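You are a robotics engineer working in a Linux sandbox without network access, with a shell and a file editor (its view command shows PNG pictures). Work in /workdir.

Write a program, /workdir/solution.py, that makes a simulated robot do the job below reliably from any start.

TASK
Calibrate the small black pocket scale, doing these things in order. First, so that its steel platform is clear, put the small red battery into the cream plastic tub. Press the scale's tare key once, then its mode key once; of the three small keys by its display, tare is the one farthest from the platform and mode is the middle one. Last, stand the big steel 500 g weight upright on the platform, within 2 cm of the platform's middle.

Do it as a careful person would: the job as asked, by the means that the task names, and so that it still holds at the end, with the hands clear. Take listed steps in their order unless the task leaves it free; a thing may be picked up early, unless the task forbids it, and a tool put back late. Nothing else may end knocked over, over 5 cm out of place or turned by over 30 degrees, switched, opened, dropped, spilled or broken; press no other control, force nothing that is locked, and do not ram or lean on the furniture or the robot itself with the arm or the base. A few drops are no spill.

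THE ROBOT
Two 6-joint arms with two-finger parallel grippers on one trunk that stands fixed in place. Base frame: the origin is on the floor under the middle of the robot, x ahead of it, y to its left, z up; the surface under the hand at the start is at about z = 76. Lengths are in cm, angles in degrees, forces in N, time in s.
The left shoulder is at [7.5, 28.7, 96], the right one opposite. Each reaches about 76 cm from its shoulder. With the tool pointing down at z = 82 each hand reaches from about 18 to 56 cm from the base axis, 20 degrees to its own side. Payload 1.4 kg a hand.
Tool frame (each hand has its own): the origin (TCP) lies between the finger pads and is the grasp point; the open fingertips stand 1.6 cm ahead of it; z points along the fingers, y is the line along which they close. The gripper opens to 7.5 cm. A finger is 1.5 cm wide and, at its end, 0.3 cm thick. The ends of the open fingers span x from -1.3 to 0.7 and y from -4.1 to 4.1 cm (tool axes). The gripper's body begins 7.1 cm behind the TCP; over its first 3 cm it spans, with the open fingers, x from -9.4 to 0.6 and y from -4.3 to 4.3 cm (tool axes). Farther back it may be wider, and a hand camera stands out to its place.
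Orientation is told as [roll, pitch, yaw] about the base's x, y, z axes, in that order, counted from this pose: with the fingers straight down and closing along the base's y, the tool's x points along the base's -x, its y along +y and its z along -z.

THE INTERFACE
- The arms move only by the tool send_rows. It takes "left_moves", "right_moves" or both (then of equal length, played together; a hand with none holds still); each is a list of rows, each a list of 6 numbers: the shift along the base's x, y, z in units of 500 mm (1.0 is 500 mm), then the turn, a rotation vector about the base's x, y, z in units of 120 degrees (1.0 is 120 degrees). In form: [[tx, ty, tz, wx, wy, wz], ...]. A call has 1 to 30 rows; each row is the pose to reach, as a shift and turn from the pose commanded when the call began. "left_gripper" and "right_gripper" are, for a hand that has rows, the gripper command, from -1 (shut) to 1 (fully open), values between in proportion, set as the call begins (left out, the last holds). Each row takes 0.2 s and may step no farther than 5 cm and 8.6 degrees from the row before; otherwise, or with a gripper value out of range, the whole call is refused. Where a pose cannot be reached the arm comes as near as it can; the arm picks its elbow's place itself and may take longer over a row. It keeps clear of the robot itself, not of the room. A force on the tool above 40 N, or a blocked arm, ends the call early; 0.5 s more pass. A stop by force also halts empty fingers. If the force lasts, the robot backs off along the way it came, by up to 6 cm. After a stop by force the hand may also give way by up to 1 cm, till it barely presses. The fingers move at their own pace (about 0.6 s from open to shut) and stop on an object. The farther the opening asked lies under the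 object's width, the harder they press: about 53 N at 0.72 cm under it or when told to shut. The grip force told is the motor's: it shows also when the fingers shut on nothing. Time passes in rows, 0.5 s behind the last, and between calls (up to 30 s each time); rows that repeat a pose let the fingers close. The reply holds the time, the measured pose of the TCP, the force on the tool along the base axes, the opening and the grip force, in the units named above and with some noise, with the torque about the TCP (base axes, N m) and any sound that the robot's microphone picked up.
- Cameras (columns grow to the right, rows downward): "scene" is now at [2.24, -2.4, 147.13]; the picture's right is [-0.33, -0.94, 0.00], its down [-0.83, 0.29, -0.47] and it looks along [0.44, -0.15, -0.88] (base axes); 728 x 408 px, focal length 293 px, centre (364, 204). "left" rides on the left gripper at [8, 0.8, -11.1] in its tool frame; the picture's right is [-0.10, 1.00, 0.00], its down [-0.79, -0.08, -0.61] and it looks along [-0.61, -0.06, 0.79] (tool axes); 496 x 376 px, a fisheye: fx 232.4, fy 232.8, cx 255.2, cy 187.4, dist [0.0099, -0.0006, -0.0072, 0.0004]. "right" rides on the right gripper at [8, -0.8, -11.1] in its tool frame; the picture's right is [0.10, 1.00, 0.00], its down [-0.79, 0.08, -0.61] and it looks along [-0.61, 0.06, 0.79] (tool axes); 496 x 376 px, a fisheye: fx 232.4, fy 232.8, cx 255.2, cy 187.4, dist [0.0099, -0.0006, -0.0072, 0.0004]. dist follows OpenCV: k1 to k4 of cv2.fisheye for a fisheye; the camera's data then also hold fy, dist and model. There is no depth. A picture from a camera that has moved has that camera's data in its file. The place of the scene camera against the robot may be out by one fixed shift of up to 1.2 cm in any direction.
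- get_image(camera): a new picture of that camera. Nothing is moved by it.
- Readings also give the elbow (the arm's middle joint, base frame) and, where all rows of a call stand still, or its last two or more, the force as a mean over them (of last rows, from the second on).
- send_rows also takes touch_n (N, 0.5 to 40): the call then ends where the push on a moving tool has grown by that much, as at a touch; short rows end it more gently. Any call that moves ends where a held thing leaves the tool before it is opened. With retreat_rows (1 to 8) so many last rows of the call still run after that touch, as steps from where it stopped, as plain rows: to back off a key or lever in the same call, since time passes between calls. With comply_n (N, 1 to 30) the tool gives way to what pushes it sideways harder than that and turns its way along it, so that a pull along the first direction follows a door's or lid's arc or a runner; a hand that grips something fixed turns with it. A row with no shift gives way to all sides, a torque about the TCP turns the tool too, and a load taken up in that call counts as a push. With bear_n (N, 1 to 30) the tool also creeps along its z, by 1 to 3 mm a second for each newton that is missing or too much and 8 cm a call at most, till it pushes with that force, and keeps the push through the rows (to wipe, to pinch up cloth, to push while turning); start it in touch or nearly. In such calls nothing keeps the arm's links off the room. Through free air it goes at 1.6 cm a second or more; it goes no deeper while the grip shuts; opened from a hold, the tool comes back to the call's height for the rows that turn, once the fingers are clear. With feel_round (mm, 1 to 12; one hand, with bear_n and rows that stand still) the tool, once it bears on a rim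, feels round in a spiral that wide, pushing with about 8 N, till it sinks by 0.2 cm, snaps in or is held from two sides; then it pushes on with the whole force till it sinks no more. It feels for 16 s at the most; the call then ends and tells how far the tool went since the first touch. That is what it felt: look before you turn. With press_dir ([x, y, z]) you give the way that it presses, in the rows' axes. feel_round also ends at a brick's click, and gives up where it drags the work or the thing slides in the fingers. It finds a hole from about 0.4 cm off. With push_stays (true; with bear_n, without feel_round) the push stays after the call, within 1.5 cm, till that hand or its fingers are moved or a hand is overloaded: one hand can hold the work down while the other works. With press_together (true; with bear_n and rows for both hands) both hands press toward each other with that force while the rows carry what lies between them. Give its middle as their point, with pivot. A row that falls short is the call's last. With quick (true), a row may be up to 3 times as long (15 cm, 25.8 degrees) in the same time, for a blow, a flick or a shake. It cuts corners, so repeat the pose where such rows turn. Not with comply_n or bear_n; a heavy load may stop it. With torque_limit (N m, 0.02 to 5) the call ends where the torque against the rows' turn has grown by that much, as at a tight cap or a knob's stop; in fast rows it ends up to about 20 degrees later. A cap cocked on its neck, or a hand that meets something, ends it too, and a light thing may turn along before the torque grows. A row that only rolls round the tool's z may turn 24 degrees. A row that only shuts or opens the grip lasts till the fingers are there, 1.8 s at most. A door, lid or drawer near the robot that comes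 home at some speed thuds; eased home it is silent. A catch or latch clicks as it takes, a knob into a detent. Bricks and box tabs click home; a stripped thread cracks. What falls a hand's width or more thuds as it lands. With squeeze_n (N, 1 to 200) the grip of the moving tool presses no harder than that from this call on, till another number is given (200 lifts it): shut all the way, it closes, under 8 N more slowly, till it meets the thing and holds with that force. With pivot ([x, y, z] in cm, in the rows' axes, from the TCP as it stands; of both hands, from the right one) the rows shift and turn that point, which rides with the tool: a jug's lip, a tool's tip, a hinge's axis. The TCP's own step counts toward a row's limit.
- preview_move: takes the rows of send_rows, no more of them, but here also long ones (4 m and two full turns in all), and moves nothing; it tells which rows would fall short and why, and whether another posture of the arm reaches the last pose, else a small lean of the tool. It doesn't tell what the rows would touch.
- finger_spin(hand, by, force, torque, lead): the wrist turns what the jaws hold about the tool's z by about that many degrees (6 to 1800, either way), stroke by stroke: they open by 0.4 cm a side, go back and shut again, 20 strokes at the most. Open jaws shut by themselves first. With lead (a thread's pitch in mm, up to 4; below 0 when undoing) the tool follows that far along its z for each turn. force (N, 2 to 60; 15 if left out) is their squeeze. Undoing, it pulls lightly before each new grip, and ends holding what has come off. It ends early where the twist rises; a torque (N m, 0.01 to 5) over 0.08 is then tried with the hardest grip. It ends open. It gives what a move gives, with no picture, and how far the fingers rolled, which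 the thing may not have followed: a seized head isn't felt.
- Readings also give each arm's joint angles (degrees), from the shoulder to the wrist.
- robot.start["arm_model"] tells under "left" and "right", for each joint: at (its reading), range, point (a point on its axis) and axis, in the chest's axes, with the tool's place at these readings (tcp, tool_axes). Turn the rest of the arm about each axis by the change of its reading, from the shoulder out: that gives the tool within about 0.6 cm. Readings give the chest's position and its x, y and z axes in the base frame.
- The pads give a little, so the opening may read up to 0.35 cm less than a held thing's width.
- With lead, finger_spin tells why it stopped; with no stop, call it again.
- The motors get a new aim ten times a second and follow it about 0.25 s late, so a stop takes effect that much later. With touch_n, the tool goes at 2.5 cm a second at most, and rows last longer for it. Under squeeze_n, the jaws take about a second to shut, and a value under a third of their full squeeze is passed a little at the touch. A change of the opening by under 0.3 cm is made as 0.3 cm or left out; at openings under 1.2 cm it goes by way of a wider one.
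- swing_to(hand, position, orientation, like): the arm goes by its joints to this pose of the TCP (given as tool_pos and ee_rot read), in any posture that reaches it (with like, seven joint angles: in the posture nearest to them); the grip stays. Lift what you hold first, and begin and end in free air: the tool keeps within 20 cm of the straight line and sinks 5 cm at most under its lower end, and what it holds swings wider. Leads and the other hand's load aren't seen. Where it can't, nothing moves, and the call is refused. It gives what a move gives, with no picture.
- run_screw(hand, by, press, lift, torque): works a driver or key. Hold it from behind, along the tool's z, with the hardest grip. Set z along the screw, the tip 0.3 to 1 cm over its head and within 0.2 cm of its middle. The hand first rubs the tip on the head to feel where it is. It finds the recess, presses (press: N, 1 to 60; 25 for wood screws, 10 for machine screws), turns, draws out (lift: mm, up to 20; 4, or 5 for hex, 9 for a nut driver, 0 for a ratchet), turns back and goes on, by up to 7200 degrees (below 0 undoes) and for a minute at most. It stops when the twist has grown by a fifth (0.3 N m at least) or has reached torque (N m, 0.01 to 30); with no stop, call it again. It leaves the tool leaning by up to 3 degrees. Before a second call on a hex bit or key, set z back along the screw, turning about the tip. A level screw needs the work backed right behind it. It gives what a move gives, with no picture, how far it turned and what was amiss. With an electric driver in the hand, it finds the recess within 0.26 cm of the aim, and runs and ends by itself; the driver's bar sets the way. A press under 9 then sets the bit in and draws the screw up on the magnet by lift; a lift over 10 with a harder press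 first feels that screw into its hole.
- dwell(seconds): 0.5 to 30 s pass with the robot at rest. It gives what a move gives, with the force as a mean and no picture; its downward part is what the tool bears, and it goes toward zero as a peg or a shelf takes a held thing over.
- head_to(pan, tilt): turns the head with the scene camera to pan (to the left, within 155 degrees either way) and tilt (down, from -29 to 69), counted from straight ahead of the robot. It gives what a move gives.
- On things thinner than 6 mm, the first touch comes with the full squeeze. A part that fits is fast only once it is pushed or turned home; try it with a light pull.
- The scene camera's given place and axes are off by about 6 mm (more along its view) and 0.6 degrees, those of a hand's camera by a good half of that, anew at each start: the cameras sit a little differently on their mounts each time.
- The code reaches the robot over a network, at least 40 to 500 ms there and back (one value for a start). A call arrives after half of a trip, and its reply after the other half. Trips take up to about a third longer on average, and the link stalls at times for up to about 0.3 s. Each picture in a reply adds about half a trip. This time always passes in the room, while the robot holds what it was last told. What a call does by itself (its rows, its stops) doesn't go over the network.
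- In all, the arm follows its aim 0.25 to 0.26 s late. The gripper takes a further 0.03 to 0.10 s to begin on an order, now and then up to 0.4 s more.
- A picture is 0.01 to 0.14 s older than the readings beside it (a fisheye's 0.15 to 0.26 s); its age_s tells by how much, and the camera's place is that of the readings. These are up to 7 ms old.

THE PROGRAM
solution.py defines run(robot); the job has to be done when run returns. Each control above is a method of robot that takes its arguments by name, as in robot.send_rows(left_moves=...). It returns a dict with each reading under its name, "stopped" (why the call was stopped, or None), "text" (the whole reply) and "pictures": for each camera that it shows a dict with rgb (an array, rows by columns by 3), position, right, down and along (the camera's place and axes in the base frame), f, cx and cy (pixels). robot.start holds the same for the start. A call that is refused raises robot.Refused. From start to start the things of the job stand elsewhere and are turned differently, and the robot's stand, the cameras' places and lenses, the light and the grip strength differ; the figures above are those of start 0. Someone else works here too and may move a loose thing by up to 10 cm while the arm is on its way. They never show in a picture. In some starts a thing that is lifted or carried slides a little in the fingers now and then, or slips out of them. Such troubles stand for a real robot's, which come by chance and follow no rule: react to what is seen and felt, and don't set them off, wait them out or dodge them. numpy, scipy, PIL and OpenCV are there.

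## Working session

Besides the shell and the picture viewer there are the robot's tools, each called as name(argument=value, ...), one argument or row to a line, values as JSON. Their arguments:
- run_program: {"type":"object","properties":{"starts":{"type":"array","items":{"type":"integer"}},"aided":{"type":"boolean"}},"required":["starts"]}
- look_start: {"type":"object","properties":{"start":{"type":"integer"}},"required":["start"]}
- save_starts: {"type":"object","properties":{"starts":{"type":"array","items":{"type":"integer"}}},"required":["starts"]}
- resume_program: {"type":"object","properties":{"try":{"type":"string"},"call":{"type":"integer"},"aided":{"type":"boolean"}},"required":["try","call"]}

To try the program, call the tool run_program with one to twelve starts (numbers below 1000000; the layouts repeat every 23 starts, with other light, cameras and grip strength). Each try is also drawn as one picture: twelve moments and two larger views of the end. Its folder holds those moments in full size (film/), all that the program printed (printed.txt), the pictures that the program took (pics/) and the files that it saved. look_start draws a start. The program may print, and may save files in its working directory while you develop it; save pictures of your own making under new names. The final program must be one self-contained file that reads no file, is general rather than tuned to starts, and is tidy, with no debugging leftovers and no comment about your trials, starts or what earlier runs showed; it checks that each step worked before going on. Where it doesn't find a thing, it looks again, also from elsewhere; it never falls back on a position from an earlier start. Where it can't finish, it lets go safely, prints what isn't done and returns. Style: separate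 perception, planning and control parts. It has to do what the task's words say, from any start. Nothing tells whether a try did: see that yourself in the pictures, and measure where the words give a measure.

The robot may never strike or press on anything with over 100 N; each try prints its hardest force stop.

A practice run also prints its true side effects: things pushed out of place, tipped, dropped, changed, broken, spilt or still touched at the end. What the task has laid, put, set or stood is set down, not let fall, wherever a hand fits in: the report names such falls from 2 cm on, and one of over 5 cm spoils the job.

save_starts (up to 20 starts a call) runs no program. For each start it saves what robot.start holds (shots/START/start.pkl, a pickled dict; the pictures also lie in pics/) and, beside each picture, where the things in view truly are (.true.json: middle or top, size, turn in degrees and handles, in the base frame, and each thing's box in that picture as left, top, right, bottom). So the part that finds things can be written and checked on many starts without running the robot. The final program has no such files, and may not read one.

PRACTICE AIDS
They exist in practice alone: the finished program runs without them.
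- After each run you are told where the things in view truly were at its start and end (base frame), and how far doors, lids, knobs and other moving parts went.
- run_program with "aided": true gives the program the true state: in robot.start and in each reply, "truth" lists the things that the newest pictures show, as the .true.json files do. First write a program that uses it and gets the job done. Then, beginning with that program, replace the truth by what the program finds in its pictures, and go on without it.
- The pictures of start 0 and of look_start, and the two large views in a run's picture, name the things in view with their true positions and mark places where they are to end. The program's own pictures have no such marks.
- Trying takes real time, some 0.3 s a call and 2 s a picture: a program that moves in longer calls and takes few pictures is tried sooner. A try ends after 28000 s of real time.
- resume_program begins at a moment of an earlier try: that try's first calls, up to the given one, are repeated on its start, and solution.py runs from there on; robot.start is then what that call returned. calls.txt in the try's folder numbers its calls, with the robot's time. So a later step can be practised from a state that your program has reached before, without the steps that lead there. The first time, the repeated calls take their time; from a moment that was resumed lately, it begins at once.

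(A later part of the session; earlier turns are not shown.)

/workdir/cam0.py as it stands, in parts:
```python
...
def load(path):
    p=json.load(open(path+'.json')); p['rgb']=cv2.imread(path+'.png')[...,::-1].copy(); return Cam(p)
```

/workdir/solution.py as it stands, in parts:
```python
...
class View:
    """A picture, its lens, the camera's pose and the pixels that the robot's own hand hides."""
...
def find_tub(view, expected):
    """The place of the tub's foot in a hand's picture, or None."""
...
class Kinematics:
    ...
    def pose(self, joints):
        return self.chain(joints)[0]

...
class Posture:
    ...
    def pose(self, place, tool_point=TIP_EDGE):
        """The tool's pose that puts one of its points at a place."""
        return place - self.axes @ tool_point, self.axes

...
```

run_program(
  starts=[115,116,117,118,119,120,121,122,123,124,125,126],
)

```text
start 115: the program ran to its end; ended at 234 s after 189 calls; force stops 0; side effects: none; picture: runs/043_start115/film.png
truly, at the start (base frame, cm): battery middle [39.0, -6.7, 78.6], turned 94.0 degrees; spent battery tub middle [40.8, 20.5, 79.0], turned -56.0 degrees; calibration weight middle [28.6, -17.4, 79.3], turned -105.0 degrees; pocket scale platform top [39.9, -5.0, 78.1], turned -90.0 degrees; pocket scale middle [38.5, -5.0, 77.1], turned -90.0 degrees; weighing dish middle [50.5, 22.5, 77.1], turned -90.0 degrees; tester slider middle [49.4, -38.7, 77.7], slid to 0.0 (shut 0.0, open 2.0); woven mat middle [63.0, -7.0, 76.1], its own corners [[46.5, 16.0, 76.1], [46.5, -30.0, 76.1], [79.5, -30.0, 76.1], [79.5, 16.0, 76.1]], 100% lying open; battery tester middle [51.6, -42.0, 77.0], turned -90.0 degrees; small weighing dish middle [60.0, 22.5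, 76.8], turned -90.0 degrees
truly, at the end (base frame, cm): battery middle [40.7, 20.9, 76.9], turned 165.0 degrees; spent battery tub middle [40.8, 20.5, 79.0], turned -56.0 degrees; tare key middle [33.6, -7.0, 77.9], slid to -0.0 (shut 0.0, open 0.1); mode key middle [34.3, -7.0, 77.9], slid to -0.0 (shut 0.0, open 0.1); calibration weight middle [39.7, -4.9, 81.4], turned -140.0 degrees; pocket scale platform top [39.9, -5.0, 78.1], turned -90.0 degrees; tester slider middle [49.4, -38.7, 77.7], slid to 0.0 (shut 0.0, open 2.0); power key middle [34.9, -7.0, 77.9], slid to -0.0 (shut 0.0, open 0.1); weighing dish middle [50.5, 22.5, 77.1], turned -90.0 degrees; battery tester middle [51.6, -42.0, 77.0], turned -90.0 degrees; pocket scale middle [38.5, -5.0, 77.1], turned -90.0 degrees; teaspoon middle [55.0, 42.0, 76.7], turned -82.0 degrees; lid middle [65.0, 34.0, 84.2], turned -82.0 degrees; small weighing dish middle [60.0, 22.5, 76.8], turned -90.0 degrees
truly, parts that move: tester slider slides from 0 (shut) to 20 (open) mm: 0 at the start, 0 to 0 on the way, 0 at the end; tare key slides from 0 (shut) to 1 (open) mm: -0 at the start, -0 to -0 on the way, -0 at the end; mode key slides from 0 (shut) to 1 (open) mm: -0 at the start, -0 to -0 on the way, -0 at the end; power key slides from 0 (shut) to 1 (open) mm: -0 at the start, -0 to -0 on the way, -0 at the end; right work table drawer slides from 0 (shut) to 661 (open) mm: 0 at the start, 0 to 0 on the way, 0 at the end; case hook turns from 0 (shut) to 70 (open) degrees: 0 at the start, 0 to 0 on the way, 0 at the end
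Trouble: the right arm stopped short: stopped in row 10 (right hand): the held thing left the tool; the commanded pose is now the measured one.
The job is done.

start 116: the program ran to its end; ended at 201 s after 108 calls; force stops 0; side effects: none; picture: runs/043_start116/film.png
truly, at the start (base frame, cm): battery middle [47.7, 2.0, 78.6], turned -158.0 degrees; spent battery tub middle [38.2, 10.9, 79.0], turned -72.0 degrees; calibration weight middle [44.0, -13.4, 79.3], turned -164.0 degrees; pocket scale platform top [44.9, 0.0, 78.1], turned -90.0 degrees; pocket scale middle [43.5, 0.0, 77.1], turned -90.0 degrees; tester slider middle [54.4, -33.7, 77.7], slid to 0.0 (shut 0.0, open 2.0); weighing dish middle [55.5, 27.5, 77.1], turned -90.0 degrees; battery tester middle [56.6, -37.0, 77.0], turned -90.0 degrees
truly, at the end (base frame, cm): battery middle [38.0, 11.2, 76.9], turned 150.0 degrees; spent battery tub middle [38.2, 11.0, 79.0], turned -71.0 degrees; calibration weight middle [44.7, 0.0, 81.4], turned 171.0 degrees; pocket scale platform top [44.9, 0.0, 78.1], turned -90.0 degrees; tester slider middle [54.4, -33.7, 77.7], slid to 0.0 (shut 0.0, open 2.0); weighing dish middle [55.5, 27.5, 77.1], turned -90.0 degrees; battery tester middle [56.6, -37.0, 77.0], turned -90.0 degrees; wash bowl middle [40.0, -65.5, 78.8], turned -90.0 degrees; pocket scale middle [43.5, 0.0, 77.1], turned -90.0 degrees; teaspoon middle [60.0, 47.0, 76.7], turned -82.0 degrees
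truly, parts that move: tester slider slides from 0 (shut) to 20 (open) mm: 0 at the start, 0 to 0 on the way, 0 at the end; right work table drawer slides from 0 (shut) to 661 (open) mm: 0 at the start, 0 to 0 on the way, 0 at the end; tare key slides from 0 (shut) to 1 (open) mm: -0 at the start, -0 to -0 on the way, -0 at the end; mode key slides from 0 (shut) to 1 (open) mm: -0 at the start, -0 to -0 on the way, -0 at the end; power key slides from 0 (shut) to 1 (open) mm: -0 at the start, -0 to -0 on the way, -0 at the end; left work table drawer slides from 0 (shut) to 661 (open) mm: 0 at the start, 0 to 0 on the way, 0 at the end; case hook turns from 0 (shut) to 70 (open) degrees: 0 at the start, 0 to 0 on the way, 0 at the end
The job is done.

start 117: the program ran to its end; ended at 217 s after 108 calls; force stops 0; side effects: none; picture: runs/043_start117/film.png
truly, at the start (base frame, cm): battery middle [47.0, 1.7, 78.6], turned 131.0 degrees; spent battery tub middle [46.9, 19.2, 79.0], turned 87.0 degrees; calibration weight middle [44.2, -9.1, 79.3], turned 40.0 degrees; pocket scale platform top [49.9, 0.0, 78.1], turned -90.0 degrees; pocket scale middle [48.5, 0.0, 77.1], turned -90.0 degrees; tester slider middle [59.4, -33.7, 77.7], slid to 0.0 (shut 0.0, open 2.0)
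truly, at the end (base frame, cm): battery middle [46.3, 19.0, 76.9], turned 165.0 degrees; spent battery tub middle [46.9, 19.2, 79.0], turned 87.0 degrees; tare key middle [43.6, -2.0, 77.9], slid to -0.0 (shut 0.0, open 0.1); mode key middle [44.3, -2.0, 77.9], slid to -0.0 (shut 0.0, open 0.1); calibration weight middle [49.8, 0.0, 81.4], turned -38.0 degrees; pocket scale platform top [49.9, 0.0, 78.1], turned -90.0 degrees; tester slider middle [59.4, -33.7, 77.7], slid to 0.0 (shut 0.0, open 2.0); weighing dish middle [60.5, 27.5, 77.1], turned -90.0 degrees; power key middle [44.9, -2.0, 77.9], slid to -0.0 (shut 0.0, open 0.1); battery tester middle [61.6, -37.0, 77.0], turned -90.0 degrees; wash bowl middle [45.0, -65.5, 78.8], turned -90.0 degrees; pocket scale middle [48.5, 0.0, 77.1], turned -90.0 degrees
truly, parts that move: tester slider slides from 0 (shut) to 20 (open) mm: 0 at the start, 0 to 0 on the way, 0 at the end; left work table drawer slides from 0 (shut) to 661 (open) mm: 0 at the start, 0 to 0 on the way, 0 at the end; tare key slides from 0 (shut) to 1 (open) mm: -0 at the start, -0 to -0 on the way, -0 at the end; mode key slides from 0 (shut) to 1 (open) mm: -0 at the start, -0 to -0 on the way, -0 at the end; power key slides from 0 (shut) to 1 (open) mm: -0 at the start, -0 to -0 on the way, -0 at the end; right work table drawer slides from 0 (shut) to 661 (open) mm: 0 at the start, 0 to 0 on the way, 0 at the end; case hook turns from 0 (shut) to 70 (open) degrees: 0 at the start, 0 to 0 on the way, 0 at the end
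The job is done.

start 118: the program ran to its end; ended at 192 s after 107 calls; force stops 0; side effects: none; picture: runs/043_start118/film.png
truly, at the start (base frame, cm): battery middle [48.0, 1.9, 78.6], turned 162.0 degrees; spent battery tub middle [40.6, 9.6, 79.0], turned 20.0 degrees; calibration weight middle [43.9, -25.7, 79.3], turned -67.0 degrees; pocket scale platform top [49.9, 0.0, 78.1], turned -90.0 degrees; pocket scale middle [48.5, 0.0, 77.1], turned -90.0 degrees; tester slider middle [59.4, -33.7, 77.7], slid to 0.0 (shut 0.0, open 2.0); weighing dish middle [60.5, 27.5, 77.1], turned -90.0 degrees
truly, at the end (base frame, cm): battery middle [46.0, 10.9, 76.9], turned 146.0 degrees; spent battery tub middle [46.2, 10.6, 79.0], turned 19.0 degrees; tare key middle [43.6, -2.3, 77.9], slid to -0.0 (shut 0.0, open 0.1); calibration weight middle [49.5, -0.3, 81.4], turned -62.0 degrees; pocket scale platform top [49.9, -0.3, 78.1], turned -89.0 degrees; tester slider middle [59.4, -33.7, 77.7], slid to 0.0 (shut 0.0, open 2.0); power key middle [44.9, -2.3, 77.9], slid to -0.0 (shut 0.0, open 0.1); weighing dish middle [60.5, 27.5, 77.1], turned -90.0 degrees; battery tester middle [61.6, -37.0, 77.0], turned -90.0 degrees
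truly, parts that move: tester slider slides from 0 (shut) to 20 (open) mm: 0 at the start, 0 to 0 on the way, 0 at the end; left work table drawer slides from 0 (shut) to 661 (open) mm: 0 at the start, 0 to 0 on the way, 0 at the end; tare key slides from 0 (shut) to 1 (open) mm: -0 at the start, -0 to -0 on the way, -0 at the end; mode key slides from 0 (shut) to 1 (open) mm: -0 at the start, -0 to -0 on the way, -0 at the end; power key slides from 0 (shut) to 1 (open) mm: -0 at the start, -0 to -0 on the way, -0 at the end; right work table drawer slides from 0 (shut) to 661 (open) mm: 0 at the start, 0 to 0 on the way, 0 at the end; case hook turns from 0 (shut) to 70 (open) degrees: 0 at the start, 0 to 0 on the way, 0 at the end
The job is done.

start 119: the program ran to its end; ended at 173 s after 216 calls; force stops 0; side effects: none; picture: runs/043_start119/film.png
truly, at the start (base frame, cm): battery middle [31.9, -25.9, 78.6], turned -61.0 degrees; spent battery tub middle [42.1, -9.3, 79.0], turned -25.0 degrees; calibration weight middle [24.0, -44.0, 79.3], turned 144.0 degrees; pocket scale platform top [35.3, -28.2, 78.1], turned -135.0 degrees; pocket scale middle [34.3, -27.2, 77.1], turned -135.0 degrees; tester slider middle [18.2, -58.8, 77.7], slid to 0.0 (shut 0.0, open 2.0); woven mat middle [50.2, -46.0, 76.1], its own corners [[54.8, -18.0, 76.1], [22.3, -50.6, 76.1], [45.6, -73.9, 76.1], [78.1, -41.4, 76.1]], 100% lying open; battery tester middle [17.4, -62.6, 77.0], turned -135.0 degrees
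truly, at the end (base frame, cm): battery middle [42.0, -9.3, 76.9], turned 23.0 degrees; spent battery tub middle [42.1, -9.3, 79.0], turned -25.0 degrees; calibration weight middle [35.5, -28.1, 81.4], turned 141.0 degrees; pocket scale platform top [35.3, -28.2, 78.1], turned -135.0 degrees; pocket scale middle [34.3, -27.2, 77.1], turned -135.0 degrees; tester slider middle [18.2, -58.8, 77.7], slid to 0.0 (shut 0.0, open 2.0); woven mat middle [50.2, -46.0, 76.1], its own corners [[54.8, -18.0, 76.1], [22.3, -50.6, 76.1], [45.6, -73.9, 76.1], [78.1, -41.4, 76.1]], 100% lying open; battery tester middle [17.4, -62.6, 77.0], turned -135.0 degrees
truly, parts that move: tester slider slides from 0 (shut) to 20 (open) mm: 0 at the start, 0 to 0 on the way, 0 at the end; left work table drawer slides from 0 (shut) to 661 (open) mm: 0 at the start, 0 to 0 on the way, 0 at the end; right work table drawer slides from 0 (shut) to 661 (open) mm: 0 at the start, 0 to 0 on the way, 0 at the end; tare key slides from 0 (shut) to 1 (open) mm: -0 at the start, -0 to -0 on the way, -0 at the end; mode key slides from 0 (shut) to 1 (open) mm: -0 at the start, -0 to -0 on the way, -0 at the end; power key slides from 0 (shut) to 1 (open) mm: -0 at the start, -0 to -0 on the way, -0 at the end; case hook turns from 0 (shut) to 70 (open) degrees: 0 at the start, 0 to 0 on the way, 0 at the end; weight case lid turns from 0 (shut) to 92 (open) degrees: -0 at the start, -0 to -0 on the way, -0 at the end
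The job is done.

start 120: the program ran to its end; ended at 207 s after 118 calls; force stops 0; side effects: none; picture: runs/043_start120/film.png
truly, at the start (base frame, cm): battery middle [42.3, 5.1, 78.6], turned 146.0 degrees; spent battery tub middle [46.7, 34.0, 79.0], turned 95.0 degrees; calibration weight middle [33.1, -12.8, 79.3], turned 61.0 degrees; pocket scale platform top [44.9, 5.0, 78.1], turned -90.0 degrees; pocket scale middle [43.5, 5.0, 77.1], turned -90.0 degrees; weighing dish middle [55.5, 32.5, 77.1], turned -90.0 degrees; small weighing dish middle [65.0, 32.5, 76.8], turned -90.0 degrees; tester slider middle [54.4, -28.7, 77.7], slid to 0.0 (shut 0.0, open 2.0)
truly, at the end (base frame, cm): spent battery tub middle [46.5, 34.2, 79.0], turned 94.0 degrees; tare key middle [38.6, 3.0, 77.9], slid to -0.0 (shut 0.0, open 0.1); mode key middle [39.3, 3.0, 77.9], slid to -0.0 (shut 0.0, open 0.1); calibration weight middle [44.6, 5.0, 81.4], turned 43.0 degrees; pocket scale platform top [44.9, 5.0, 78.1], turned -90.0 degrees; tester slider middle [54.4, -28.7, 77.7], slid to 0.0 (shut 0.0, open 2.0); weighing dish middle [55.5, 32.5, 77.1], turned -90.0 degrees; wash bowl middle [40.0, -60.5, 78.8], turned -90.0 degrees; battery tester middle [56.6, -32.0, 77.0], turned -90.0 degrees; power key middle [39.9, 3.0, 77.9], slid to -0.0 (shut 0.0, open 0.1); pocket scale middle [43.5, 5.0, 77.1], turned -90.0 degrees
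truly, parts that move: tester slider slides from 0 (shut) to 20 (open) mm: 0 at the start, 0 to 0 on the way, 0 at the end; left work table drawer slides from 0 (shut) to 661 (open) mm: 0 at the start, 0 to 0 on the way, 0 at the end; tare key slides from 0 (shut) to 1 (open) mm: -0 at the start, -0 to -0 on the way, -0 at the end; mode key slides from 0 (shut) to 1 (open) mm: -0 at the start, -0 to -0 on the way, -0 at the end; power key slides from 0 (shut) to 1 (open) mm: -0 at the start, -0 to -0 on the way, -0 at the end; right work table drawer slides from 0 (shut) to 661 (open) mm: 0 at the start, 0 to 0 on the way, 0 at the end; case hook turns from 0 (shut) to 70 (open) degrees: 0 at the start, 0 to 0 on the way, 0 at the end
The job is done.

start 121: the program ran to its end; ended at 210 s after 160 calls; force stops 0; side effects: none; picture: runs/043_start121/film.png
truly, at the start (base frame, cm): battery middle [47.0, -0.6, 78.6], turned -102.0 degrees; spent battery tub middle [37.7, 22.4, 79.0], turned 41.0 degrees; calibration weight middle [33.8, -24.9, 79.3], turned -82.0 degrees; pocket scale platform top [44.9, 0.0, 78.1], turned -90.0 degrees; pocket scale middle [43.5, 0.0, 77.1], turned -90.0 degrees; weighing dish middle [55.5, 27.5, 77.1], turned -90.0 degrees; tester slider middle [54.4, -33.7, 77.7], slid to 0.0 (shut 0.0, open 2.0); battery tester middle [56.6, -37.0, 77.0], turned -90.0 degrees; small weighing dish middle [65.0, 27.5, 76.8], turned -90.0 degrees
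truly, at the end (base frame, cm): battery middle [37.7, 22.2, 76.9], turned -16.0 degrees; spent battery tub middle [37.7, 22.4, 79.0], turned 41.0 degrees; calibration weight middle [44.5, 0.0, 81.4], turned -96.0 degrees; pocket scale platform top [44.9, 0.0, 78.1], turned -90.0 degrees; tester slider middle [54.4, -33.7, 77.7], slid to 0.0 (shut 0.0, open 2.0); weighing dish middle [55.5, 27.5, 77.1], turned -90.0 degrees; battery tester middle [56.6, -37.0, 77.0], turned -90.0 degrees; wash bowl middle [40.0, -65.5, 78.8], turned -90.0 degrees; pocket scale middle [43.5, 0.0, 77.1], turned -90.0 degrees; teaspoon middle [60.0, 47.0, 76.7], turned -82.0 degrees
truly, parts that move: tester slider slides from 0 (shut) to 20 (open) mm: 0 at the start, 0 to 0 on the way, 0 at the end; left work table drawer slides from 0 (shut) to 661 (open) mm: 0 at the start, 0 to 0 on the way, 0 at the end; right work table drawer slides from 0 (shut) to 661 (open) mm: 0 at the start, 0 to 0 on the way, 0 at the end; mode key slides from 0 (shut) to 1 (open) mm: -0 at the start, -0 to -0 on the way, -0 at the end; tare key slides from 0 (shut) to 1 (open) mm: -0 at the start, -0 to -0 on the way, -0 at the end; power key slides from 0 (shut) to 1 (open) mm: -0 at the start, -0 to -0 on the way, -0 at the end; case hook turns from 0 (shut) to 70 (open) degrees: 0 at the start, 0 to 0 on the way, 0 at the end; weight case lid turns from 0 (shut) to 92 (open) degrees: -0 at the start, -0 to -0 on the way, -0 at the end
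Trouble: the thing under the hand has moved.
The job is done.

start 122: the program ran to its end; ended at 169 s after 108 calls; force stops 0; side effects: none; picture: runs/043_start122/film.png
truly, at the start (base frame, cm): battery middle [45.7, 1.3, 78.6], turned 104.0 degrees; spent battery tub middle [30.5, 13.2, 79.0], turned -172.0 degrees; calibration weight middle [45.2, -18.2, 79.3], turned -49.0 degrees; pocket scale platform top [44.9, 0.0, 78.1], turned -90.0 degrees; pocket scale middle [43.5, 0.0, 77.1], turned -90.0 degrees; weighing dish middle [55.5, 27.5, 77.1], turned -90.0 degrees; tester slider middle [54.5, -33.7, 77.7], slid to 0.0 (shut 0.0, open 2.0)
truly, at the end (base frame, cm): battery middle [30.5, 13.3, 76.9], turned 150.0 degrees; spent battery tub middle [30.5, 13.3, 79.0], turned -171.0 degrees; calibration weight middle [44.4, -0.1, 81.4], turned -72.0 degrees; pocket scale platform top [44.9, 0.0, 78.1], turned -90.0 degrees; tester slider middle [54.5, -33.7, 77.7], slid to 0.0 (shut 0.0, open 2.0); weighing dish middle [55.5, 27.5, 77.1], turned -90.0 degrees; battery tester middle [56.6, -37.0, 77.0], turned -90.0 degrees; wash bowl middle [40.0, -65.5, 78.8], turned -90.0 degrees; pocket scale middle [43.5, 0.0, 77.1], turned -90.0 degrees; teaspoon middle [60.0, 47.0, 76.7], turned -82.0 degrees
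truly, parts that move: tester slider slides from 0 (shut) to 20 (open) mm: 0 at the start, 0 to 0 on the way, 0 at the end; left work table drawer slides from 0 (shut) to 661 (open) mm: 0 at the start, 0 to 0 on the way, 0 at the end; tare key slides from 0 (shut) to 1 (open) mm: -0 at the start, -0 to -0 on the way, -0 at the end; mode key slides from 0 (shut) to 1 (open) mm: -0 at the start, -0 to -0 on the way, -0 at the end; power key slides from 0 (shut) to 1 (open) mm: -0 at the start, -0 to -0 on the way, -0 at the end; right work table drawer slides from 0 (shut) to 661 (open) mm: 0 at the start, 0 to 0 on the way, 0 at the end; case hook turns from 0 (shut) to 70 (open) degrees: 0 at the start, 0 to 0 on the way, 0 at the end
The job is done.

start 123: the program ran to its end; ended at 185 s after 109 calls; force stops 0; side effects: none; picture: runs/043_start123/film.png
truly, at the start (base frame, cm): battery middle [44.1, -1.8, 78.6], turned 60.0 degrees; spent battery tub middle [42.2, 29.8, 79.0], turned 116.0 degrees; calibration weight middle [41.3, -12.8, 79.3], turned -127.0 degrees; pocket scale platform top [44.9, 0.0, 78.1], turned -90.0 degrees; pocket scale middle [43.5, 0.0, 77.1], turned -90.0 degrees; weighing dish middle [55.5, 27.5, 77.1], turned -90.0 degrees; small weighing dish middle [65.0, 27.5, 76.8], turned -90.0 degrees
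truly, at the end (base frame, cm): battery middle [42.5, 29.7, 76.9], turned 178.0 degrees; spent battery tub middle [42.1, 29.9, 79.0], turned 115.0 degrees; tare key middle [38.6, -2.0, 77.9], slid to -0.0 (shut 0.0, open 0.1); mode key middle [39.3, -2.0, 77.9], slid to -0.0 (shut 0.0, open 0.1); calibration weight middle [44.7, -0.1, 81.4], turned -152.0 degrees; pocket scale platform top [44.9, 0.0, 78.1], turned -90.0 degrees; tester slider middle [54.5, -33.7, 77.7], slid to 0.0 (shut 0.0, open 2.0); weighing dish middle [55.5, 27.5, 77.1], turned -90.0 degrees; battery tester middle [56.6, -37.0, 77.0], turned -90.0 degrees; power key middle [39.9, -2.0, 77.9], slid to -0.0 (shut 0.0, open 0.1); pocket scale middle [43.5, 0.0, 77.1], turned -90.0 degrees; wash bowl middle [40.0, -65.5, 78.8], turned -90.0 degrees; teaspoon middle [60.0, 47.0, 76.7], turned -82.0 degrees
truly, parts that move: tester slider slides from 0 (shut) to 20 (open) mm: 0 at the start, 0 to 0 on the way, 0 at the end; left work table drawer slides from 0 (shut) to 661 (open) mm: 0 at the start, 0 to 0 on the way, 0 at the end; right work table drawer slides from 0 (shut) to 661 (open) mm: 0 at the start, 0 to 0 on the way, 0 at the end; tare key slides from 0 (shut) to 1 (open) mm: -0 at the start, -0 to -0 on the way, -0 at the end; mode key slides from 0 (shut) to 1 (open) mm: -0 at the start, -0 to -0 on the way, -0 at the end; power key slides from 0 (shut) to 1 (open) mm: -0 at the start, -0 to -0 on the way, -0 at the end; case hook turns from 0 (shut) to 70 (open) degrees: 0 at the start, 0 to 0 on the way, 0 at the end
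The job is done.

start 124: the program ran to its end; ended at 194 s after 125 calls; force stops 0; side effects: none; picture: runs/043_start124/film.png
truly, at the start (base frame, cm): battery middle [50.6, 1.6, 78.6], turned 110.0 degrees; spent battery tub middle [51.3, 19.3, 79.0], turned -162.0 degrees; calibration weight middle [46.3, -17.3, 79.3], turned -171.0 degrees; pocket scale platform top [49.9, 0.0, 78.1], turned -90.0 degrees; pocket scale middle [48.5, 0.0, 77.1], turned -90.0 degrees; weighing dish middle [60.5, 27.5, 77.1], turned -90.0 degrees
truly, at the end (base frame, cm): battery middle [51.0, 19.5, 76.9], turned 167.0 degrees; spent battery tub middle [51.3, 19.3, 79.0], turned -162.0 degrees; tare key middle [43.6, -2.0, 77.9], slid to -0.0 (shut 0.0, open 0.1); mode key middle [44.3, -2.0, 77.9], slid to -0.0 (shut 0.0, open 0.1); calibration weight middle [49.5, 0.1, 81.4], turned -178.0 degrees; pocket scale platform top [49.9, 0.0, 78.1], turned -90.0 degrees; weighing dish middle [60.5, 27.5, 77.1], turned -90.0 degrees; tester slider middle [59.4, -33.7, 77.7], slid to 0.0 (shut 0.0, open 2.0); power key middle [44.9, -2.0, 77.9], slid to -0.0 (shut 0.0, open 0.1); battery tester middle [61.6, -37.0, 77.0], turned -90.0 degrees; pocket scale middle [48.5, 0.0, 77.1], turned -90.0 degrees
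truly, parts that move: tester slider slides from 0 (shut) to 20 (open) mm: 0 at the start, 0 to 0 on the way, 0 at the end; left work table drawer slides from 0 (shut) to 661 (open) mm: 0 at the start, 0 to 0 on the way, 0 at the end; tare key slides from 0 (shut) to 1 (open) mm: -0 at the start, -0 to -0 on the way, -0 at the end; mode key slides from 0 (shut) to 1 (open) mm: -0 at the start, -0 to -0 on the way, -0 at the end; power key slides from 0 (shut) to 1 (open) mm: -0 at the start, -0 to -0 on the way, -0 at the end; right work table drawer slides from 0 (shut) to 661 (open) mm: 0 at the start, 0 to 0 on the way, 0 at the end; case hook turns from 0 (shut) to 70 (open) degrees: 0 at the start, 0 to 0 on the way, 0 at the end
Trouble: the thing under the hand has moved.
The job is done.

start 125: the program ran to its end; ended at 188 s after 108 calls; force stops 0; side effects: none; picture: runs/043_start125/film.png
truly, at the start (base frame, cm): battery middle [42.1, -4.3, 78.6], turned -174.0 degrees; spent battery tub middle [44.7, 19.2, 79.0], turned 6.0 degrees; calibration weight middle [40.2, -32.2, 79.3], turned -88.0 degrees; pocket scale platform top [44.9, -5.0, 78.1], turned -90.0 degrees; pocket scale middle [43.5, -5.0, 77.1], turned -90.0 degrees; tester slider middle [54.4, -38.7, 77.7], slid to 0.0 (shut 0.0, open 2.0); battery tester middle [56.6, -42.0, 77.0], turned -90.0 degrees; weighing dish middle [55.5, 22.5, 77.1], turned -90.0 degrees
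truly, at the end (base frame, cm): battery middle [44.1, 19.5, 76.9], turned 161.0 degrees; spent battery tub middle [44.6, 19.2, 79.0], turned 7.0 degrees; tare key middle [38.6, -7.0, 77.9], slid to -0.0 (shut 0.0, open 0.1); mode key middle [39.3, -7.0, 77.9], slid to -0.0 (shut 0.0, open 0.1); calibration weight middle [44.5, -5.1, 81.4], turned -81.0 degrees; pocket scale platform top [44.9, -5.0, 78.1], turned -90.0 degrees; power key middle [39.9, -7.0, 77.9], slid to -0.0 (shut 0.0, open 0.1); tester slider middle [54.4, -38.7, 77.7], slid to 0.0 (shut 0.0, open 2.0); weighing dish middle [55.5, 22.5, 77.1], turned -90.0 degrees; pocket scale middle [43.5, -5.0, 77.1], turned -90.0 degrees; battery tester middle [56.6, -42.0, 77.0], turned -90.0 degrees; teaspoon middle [60.0, 42.0, 76.7], turned -82.0 degrees
truly, parts that move: tester slider slides from 0 (shut) to 20 (open) mm: 0 at the start, 0 to 0 on the way, 0 at the end; left work table drawer slides from 0 (shut) to 661 (open) mm: 0 at the start, 0 to 0 on the way, 0 at the end; right work table drawer slides from 0 (shut) to 661 (open) mm: 0 at the start, 0 to 0 on the way, 0 at the end; tare key slides from 0 (shut) to 1 (open) mm: -0 at the start, -0 to -0 on the way, -0 at the end; mode key slides from 0 (shut) to 1 (open) mm: -0 at the start, -0 to -0 on the way, -0 at the end; power key slides from 0 (shut) to 1 (open) mm: -0 at the start, -0 to -0 on the way, -0 at the end; case hook turns from 0 (shut) to 70 (open) degrees: 0 at the start, 0 to 0 on the way, 0 at the end
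The job is done.

start 126: the program ran to its end; ended at 186 s after 148 calls; force stops 0; side effects: none; picture: runs/043_start126/film.png
truly, at the start (base frame, cm): battery middle [39.8, 1.8, 78.6], turned 82.0 degrees; spent battery tub middle [30.1, 12.3, 79.0], turned -43.0 degrees; calibration weight middle [31.5, -15.5, 79.3], turned 99.0 degrees; pocket scale platform top [39.9, 0.0, 78.1], turned -90.0 degrees; pocket scale middle [38.5, 0.0, 77.1], turned -90.0 degrees; weighing dish middle [50.5, 27.5, 77.1], turned -90.0 degrees; small weighing dish middle [60.0, 27.5, 76.8], turned -90.0 degrees; tester slider middle [49.4, -33.7, 77.7], slid to 0.0 (shut 0.0, open 2.0); woven mat middle [63.0, -2.0, 76.1], its own corners [[46.5, 21.0, 76.1], [46.5, -25.0, 76.1], [79.5, -25.0, 76.1], [79.5, 21.0, 76.1]], 100% lying open
truly, at the end (base frame, cm): battery middle [30.1, 12.8, 76.9], turned 142.0 degrees; spent battery tub middle [30.1, 12.6, 79.0], turned -43.0 degrees; calibration weight middle [39.5, 0.0, 81.4], turned 72.0 degrees; pocket scale platform top [39.9, 0.0, 78.1], turned -90.0 degrees; tester slider middle [49.4, -33.7, 77.7], slid to 0.0 (shut 0.0, open 2.0); weighing dish middle [50.5, 27.5, 77.1], turned -90.0 degrees; battery tester middle [51.6, -37.0, 77.0], turned -90.0 degrees; teaspoon middle [55.0, 47.0, 76.7], turned -82.0 degrees; pocket scale middle [38.5, 0.0, 77.1], turned -90.0 degrees; wash bowl middle [35.0, -65.5, 78.8], turned -90.0 degrees; small weighing dish middle [60.0, 27.5, 76.8], turned -90.0 degrees; lid middle [65.0, 39.0, 84.2], turned -82.0 degrees; battery middle [58.0, -46.2, 76.9], turned 0.0 degrees
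truly, parts that move: tester slider slides from 0 (shut) to 20 (open) mm: 0 at the start, 0 to 0 on the way, 0 at the end; tare key slides from 0 (shut) to 1 (open) mm: -0 at the start, -0 to -0 on the way, -0 at the end; mode key slides from 0 (shut) to 1 (open) mm: -0 at the start, -0 to -0 on the way, -0 at the end; power key slides from 0 (shut) to 1 (open) mm: -0 at the start, -0 to -0 on the way, -0 at the end; right work table drawer slides from 0 (shut) to 661 (open) mm: 0 at the start, 0 to 0 on the way, 0 at the end; case hook turns from 0 (shut) to 70 (open) degrees: 0 at the start, 0 to 0 on the way, 0 at the end
The job is done.
```

```bash
cd /workdir && python dispf.py 043
```

```text
(no output)
```

View /workdir/v/a.png

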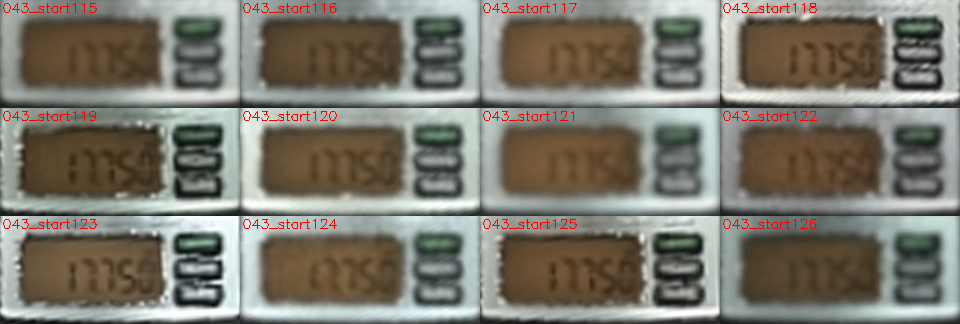

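```bash
cd /workdir; python dispf.py 042; cp v/a.png v/b.png; python - <<'E'
import glob,json,cv2,numpy as np
import solution as S
def V(f):
    pic=json.load(open(f[:-4]+'.json')); pic['rgb']=cv2.imread(f)[...,::-1]; return S.View(pic)
ims=[]
def add(f):
    im=cv2.resize(cv2.imread(f)[:300,50:450],(280,210),interpolation=cv2.INTER_AREA); cv2.putText(im,f[14:17]+' '+f.split('/')[-1][:-4],(3,14),0,.5,(0,0,255),2); ims.append(im)
fs=[f for f in sorted(glob.glob('runs/043_start118/pics/*.png')) if 'scene' not in f][2:11]
for f in fs:
    v=V(f); t=S.find_tub(v,np.array([43.,10,76])); print(f[-13:],v.pose[0].round(0),None if t is None else t.round(1))
for f in fs[3:7]: add(f)
fs=[f for f in sorted(glob.glob('runs/043_start120/pics/*_left.png'))]
k=max(i for i,f in enumerate(fs) if V(f).pose[0][1]>22 and i>0); add(fs[k])
fs=sorted(glob.glob('runs/043_start115/pics/*_right.png'))
for f in fs[-12:-3:3]: add(f)
ims[-1][-108:,-240:]=cv2.imread('v/b.png')[:,:240]
cv2.imwrite('v/a.png',np.vstack([np.hstack(ims[:4]),np.hstack(ims[4:8])]))
E
```

```text
/010_left.png [34.  5. 97.] [46.   9.8 75.9]
/013_left.png [37.  6. 95.] [46.1  9.9 75.8]
/016_left.png [37.  6. 92.] [46.1  9.9 75.8]
/018_left.png [38.  6. 89.] [46.1  9.9 75.8]
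/030_left.png [30. 16. 96.] [46.  10.3 75.9]
/033_left.png [36. 18. 95.] [46.3 10.2 75.8]
/036_left.png [37. 18. 92.] [46.2 10.2 75.8]
/043_left.png [ 36.  17. 103.] [46.3 10.2 75.9]
047_right.png [32. -1. 92.] None
```

View /workdir/v/a.png

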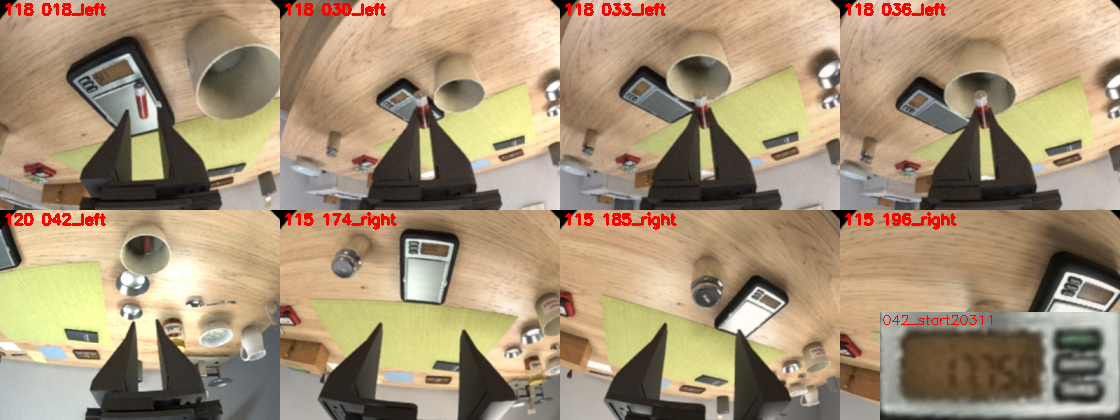

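```bash
cd /workdir && cp solution.py final_v2.py
```

```text
(no output)
```

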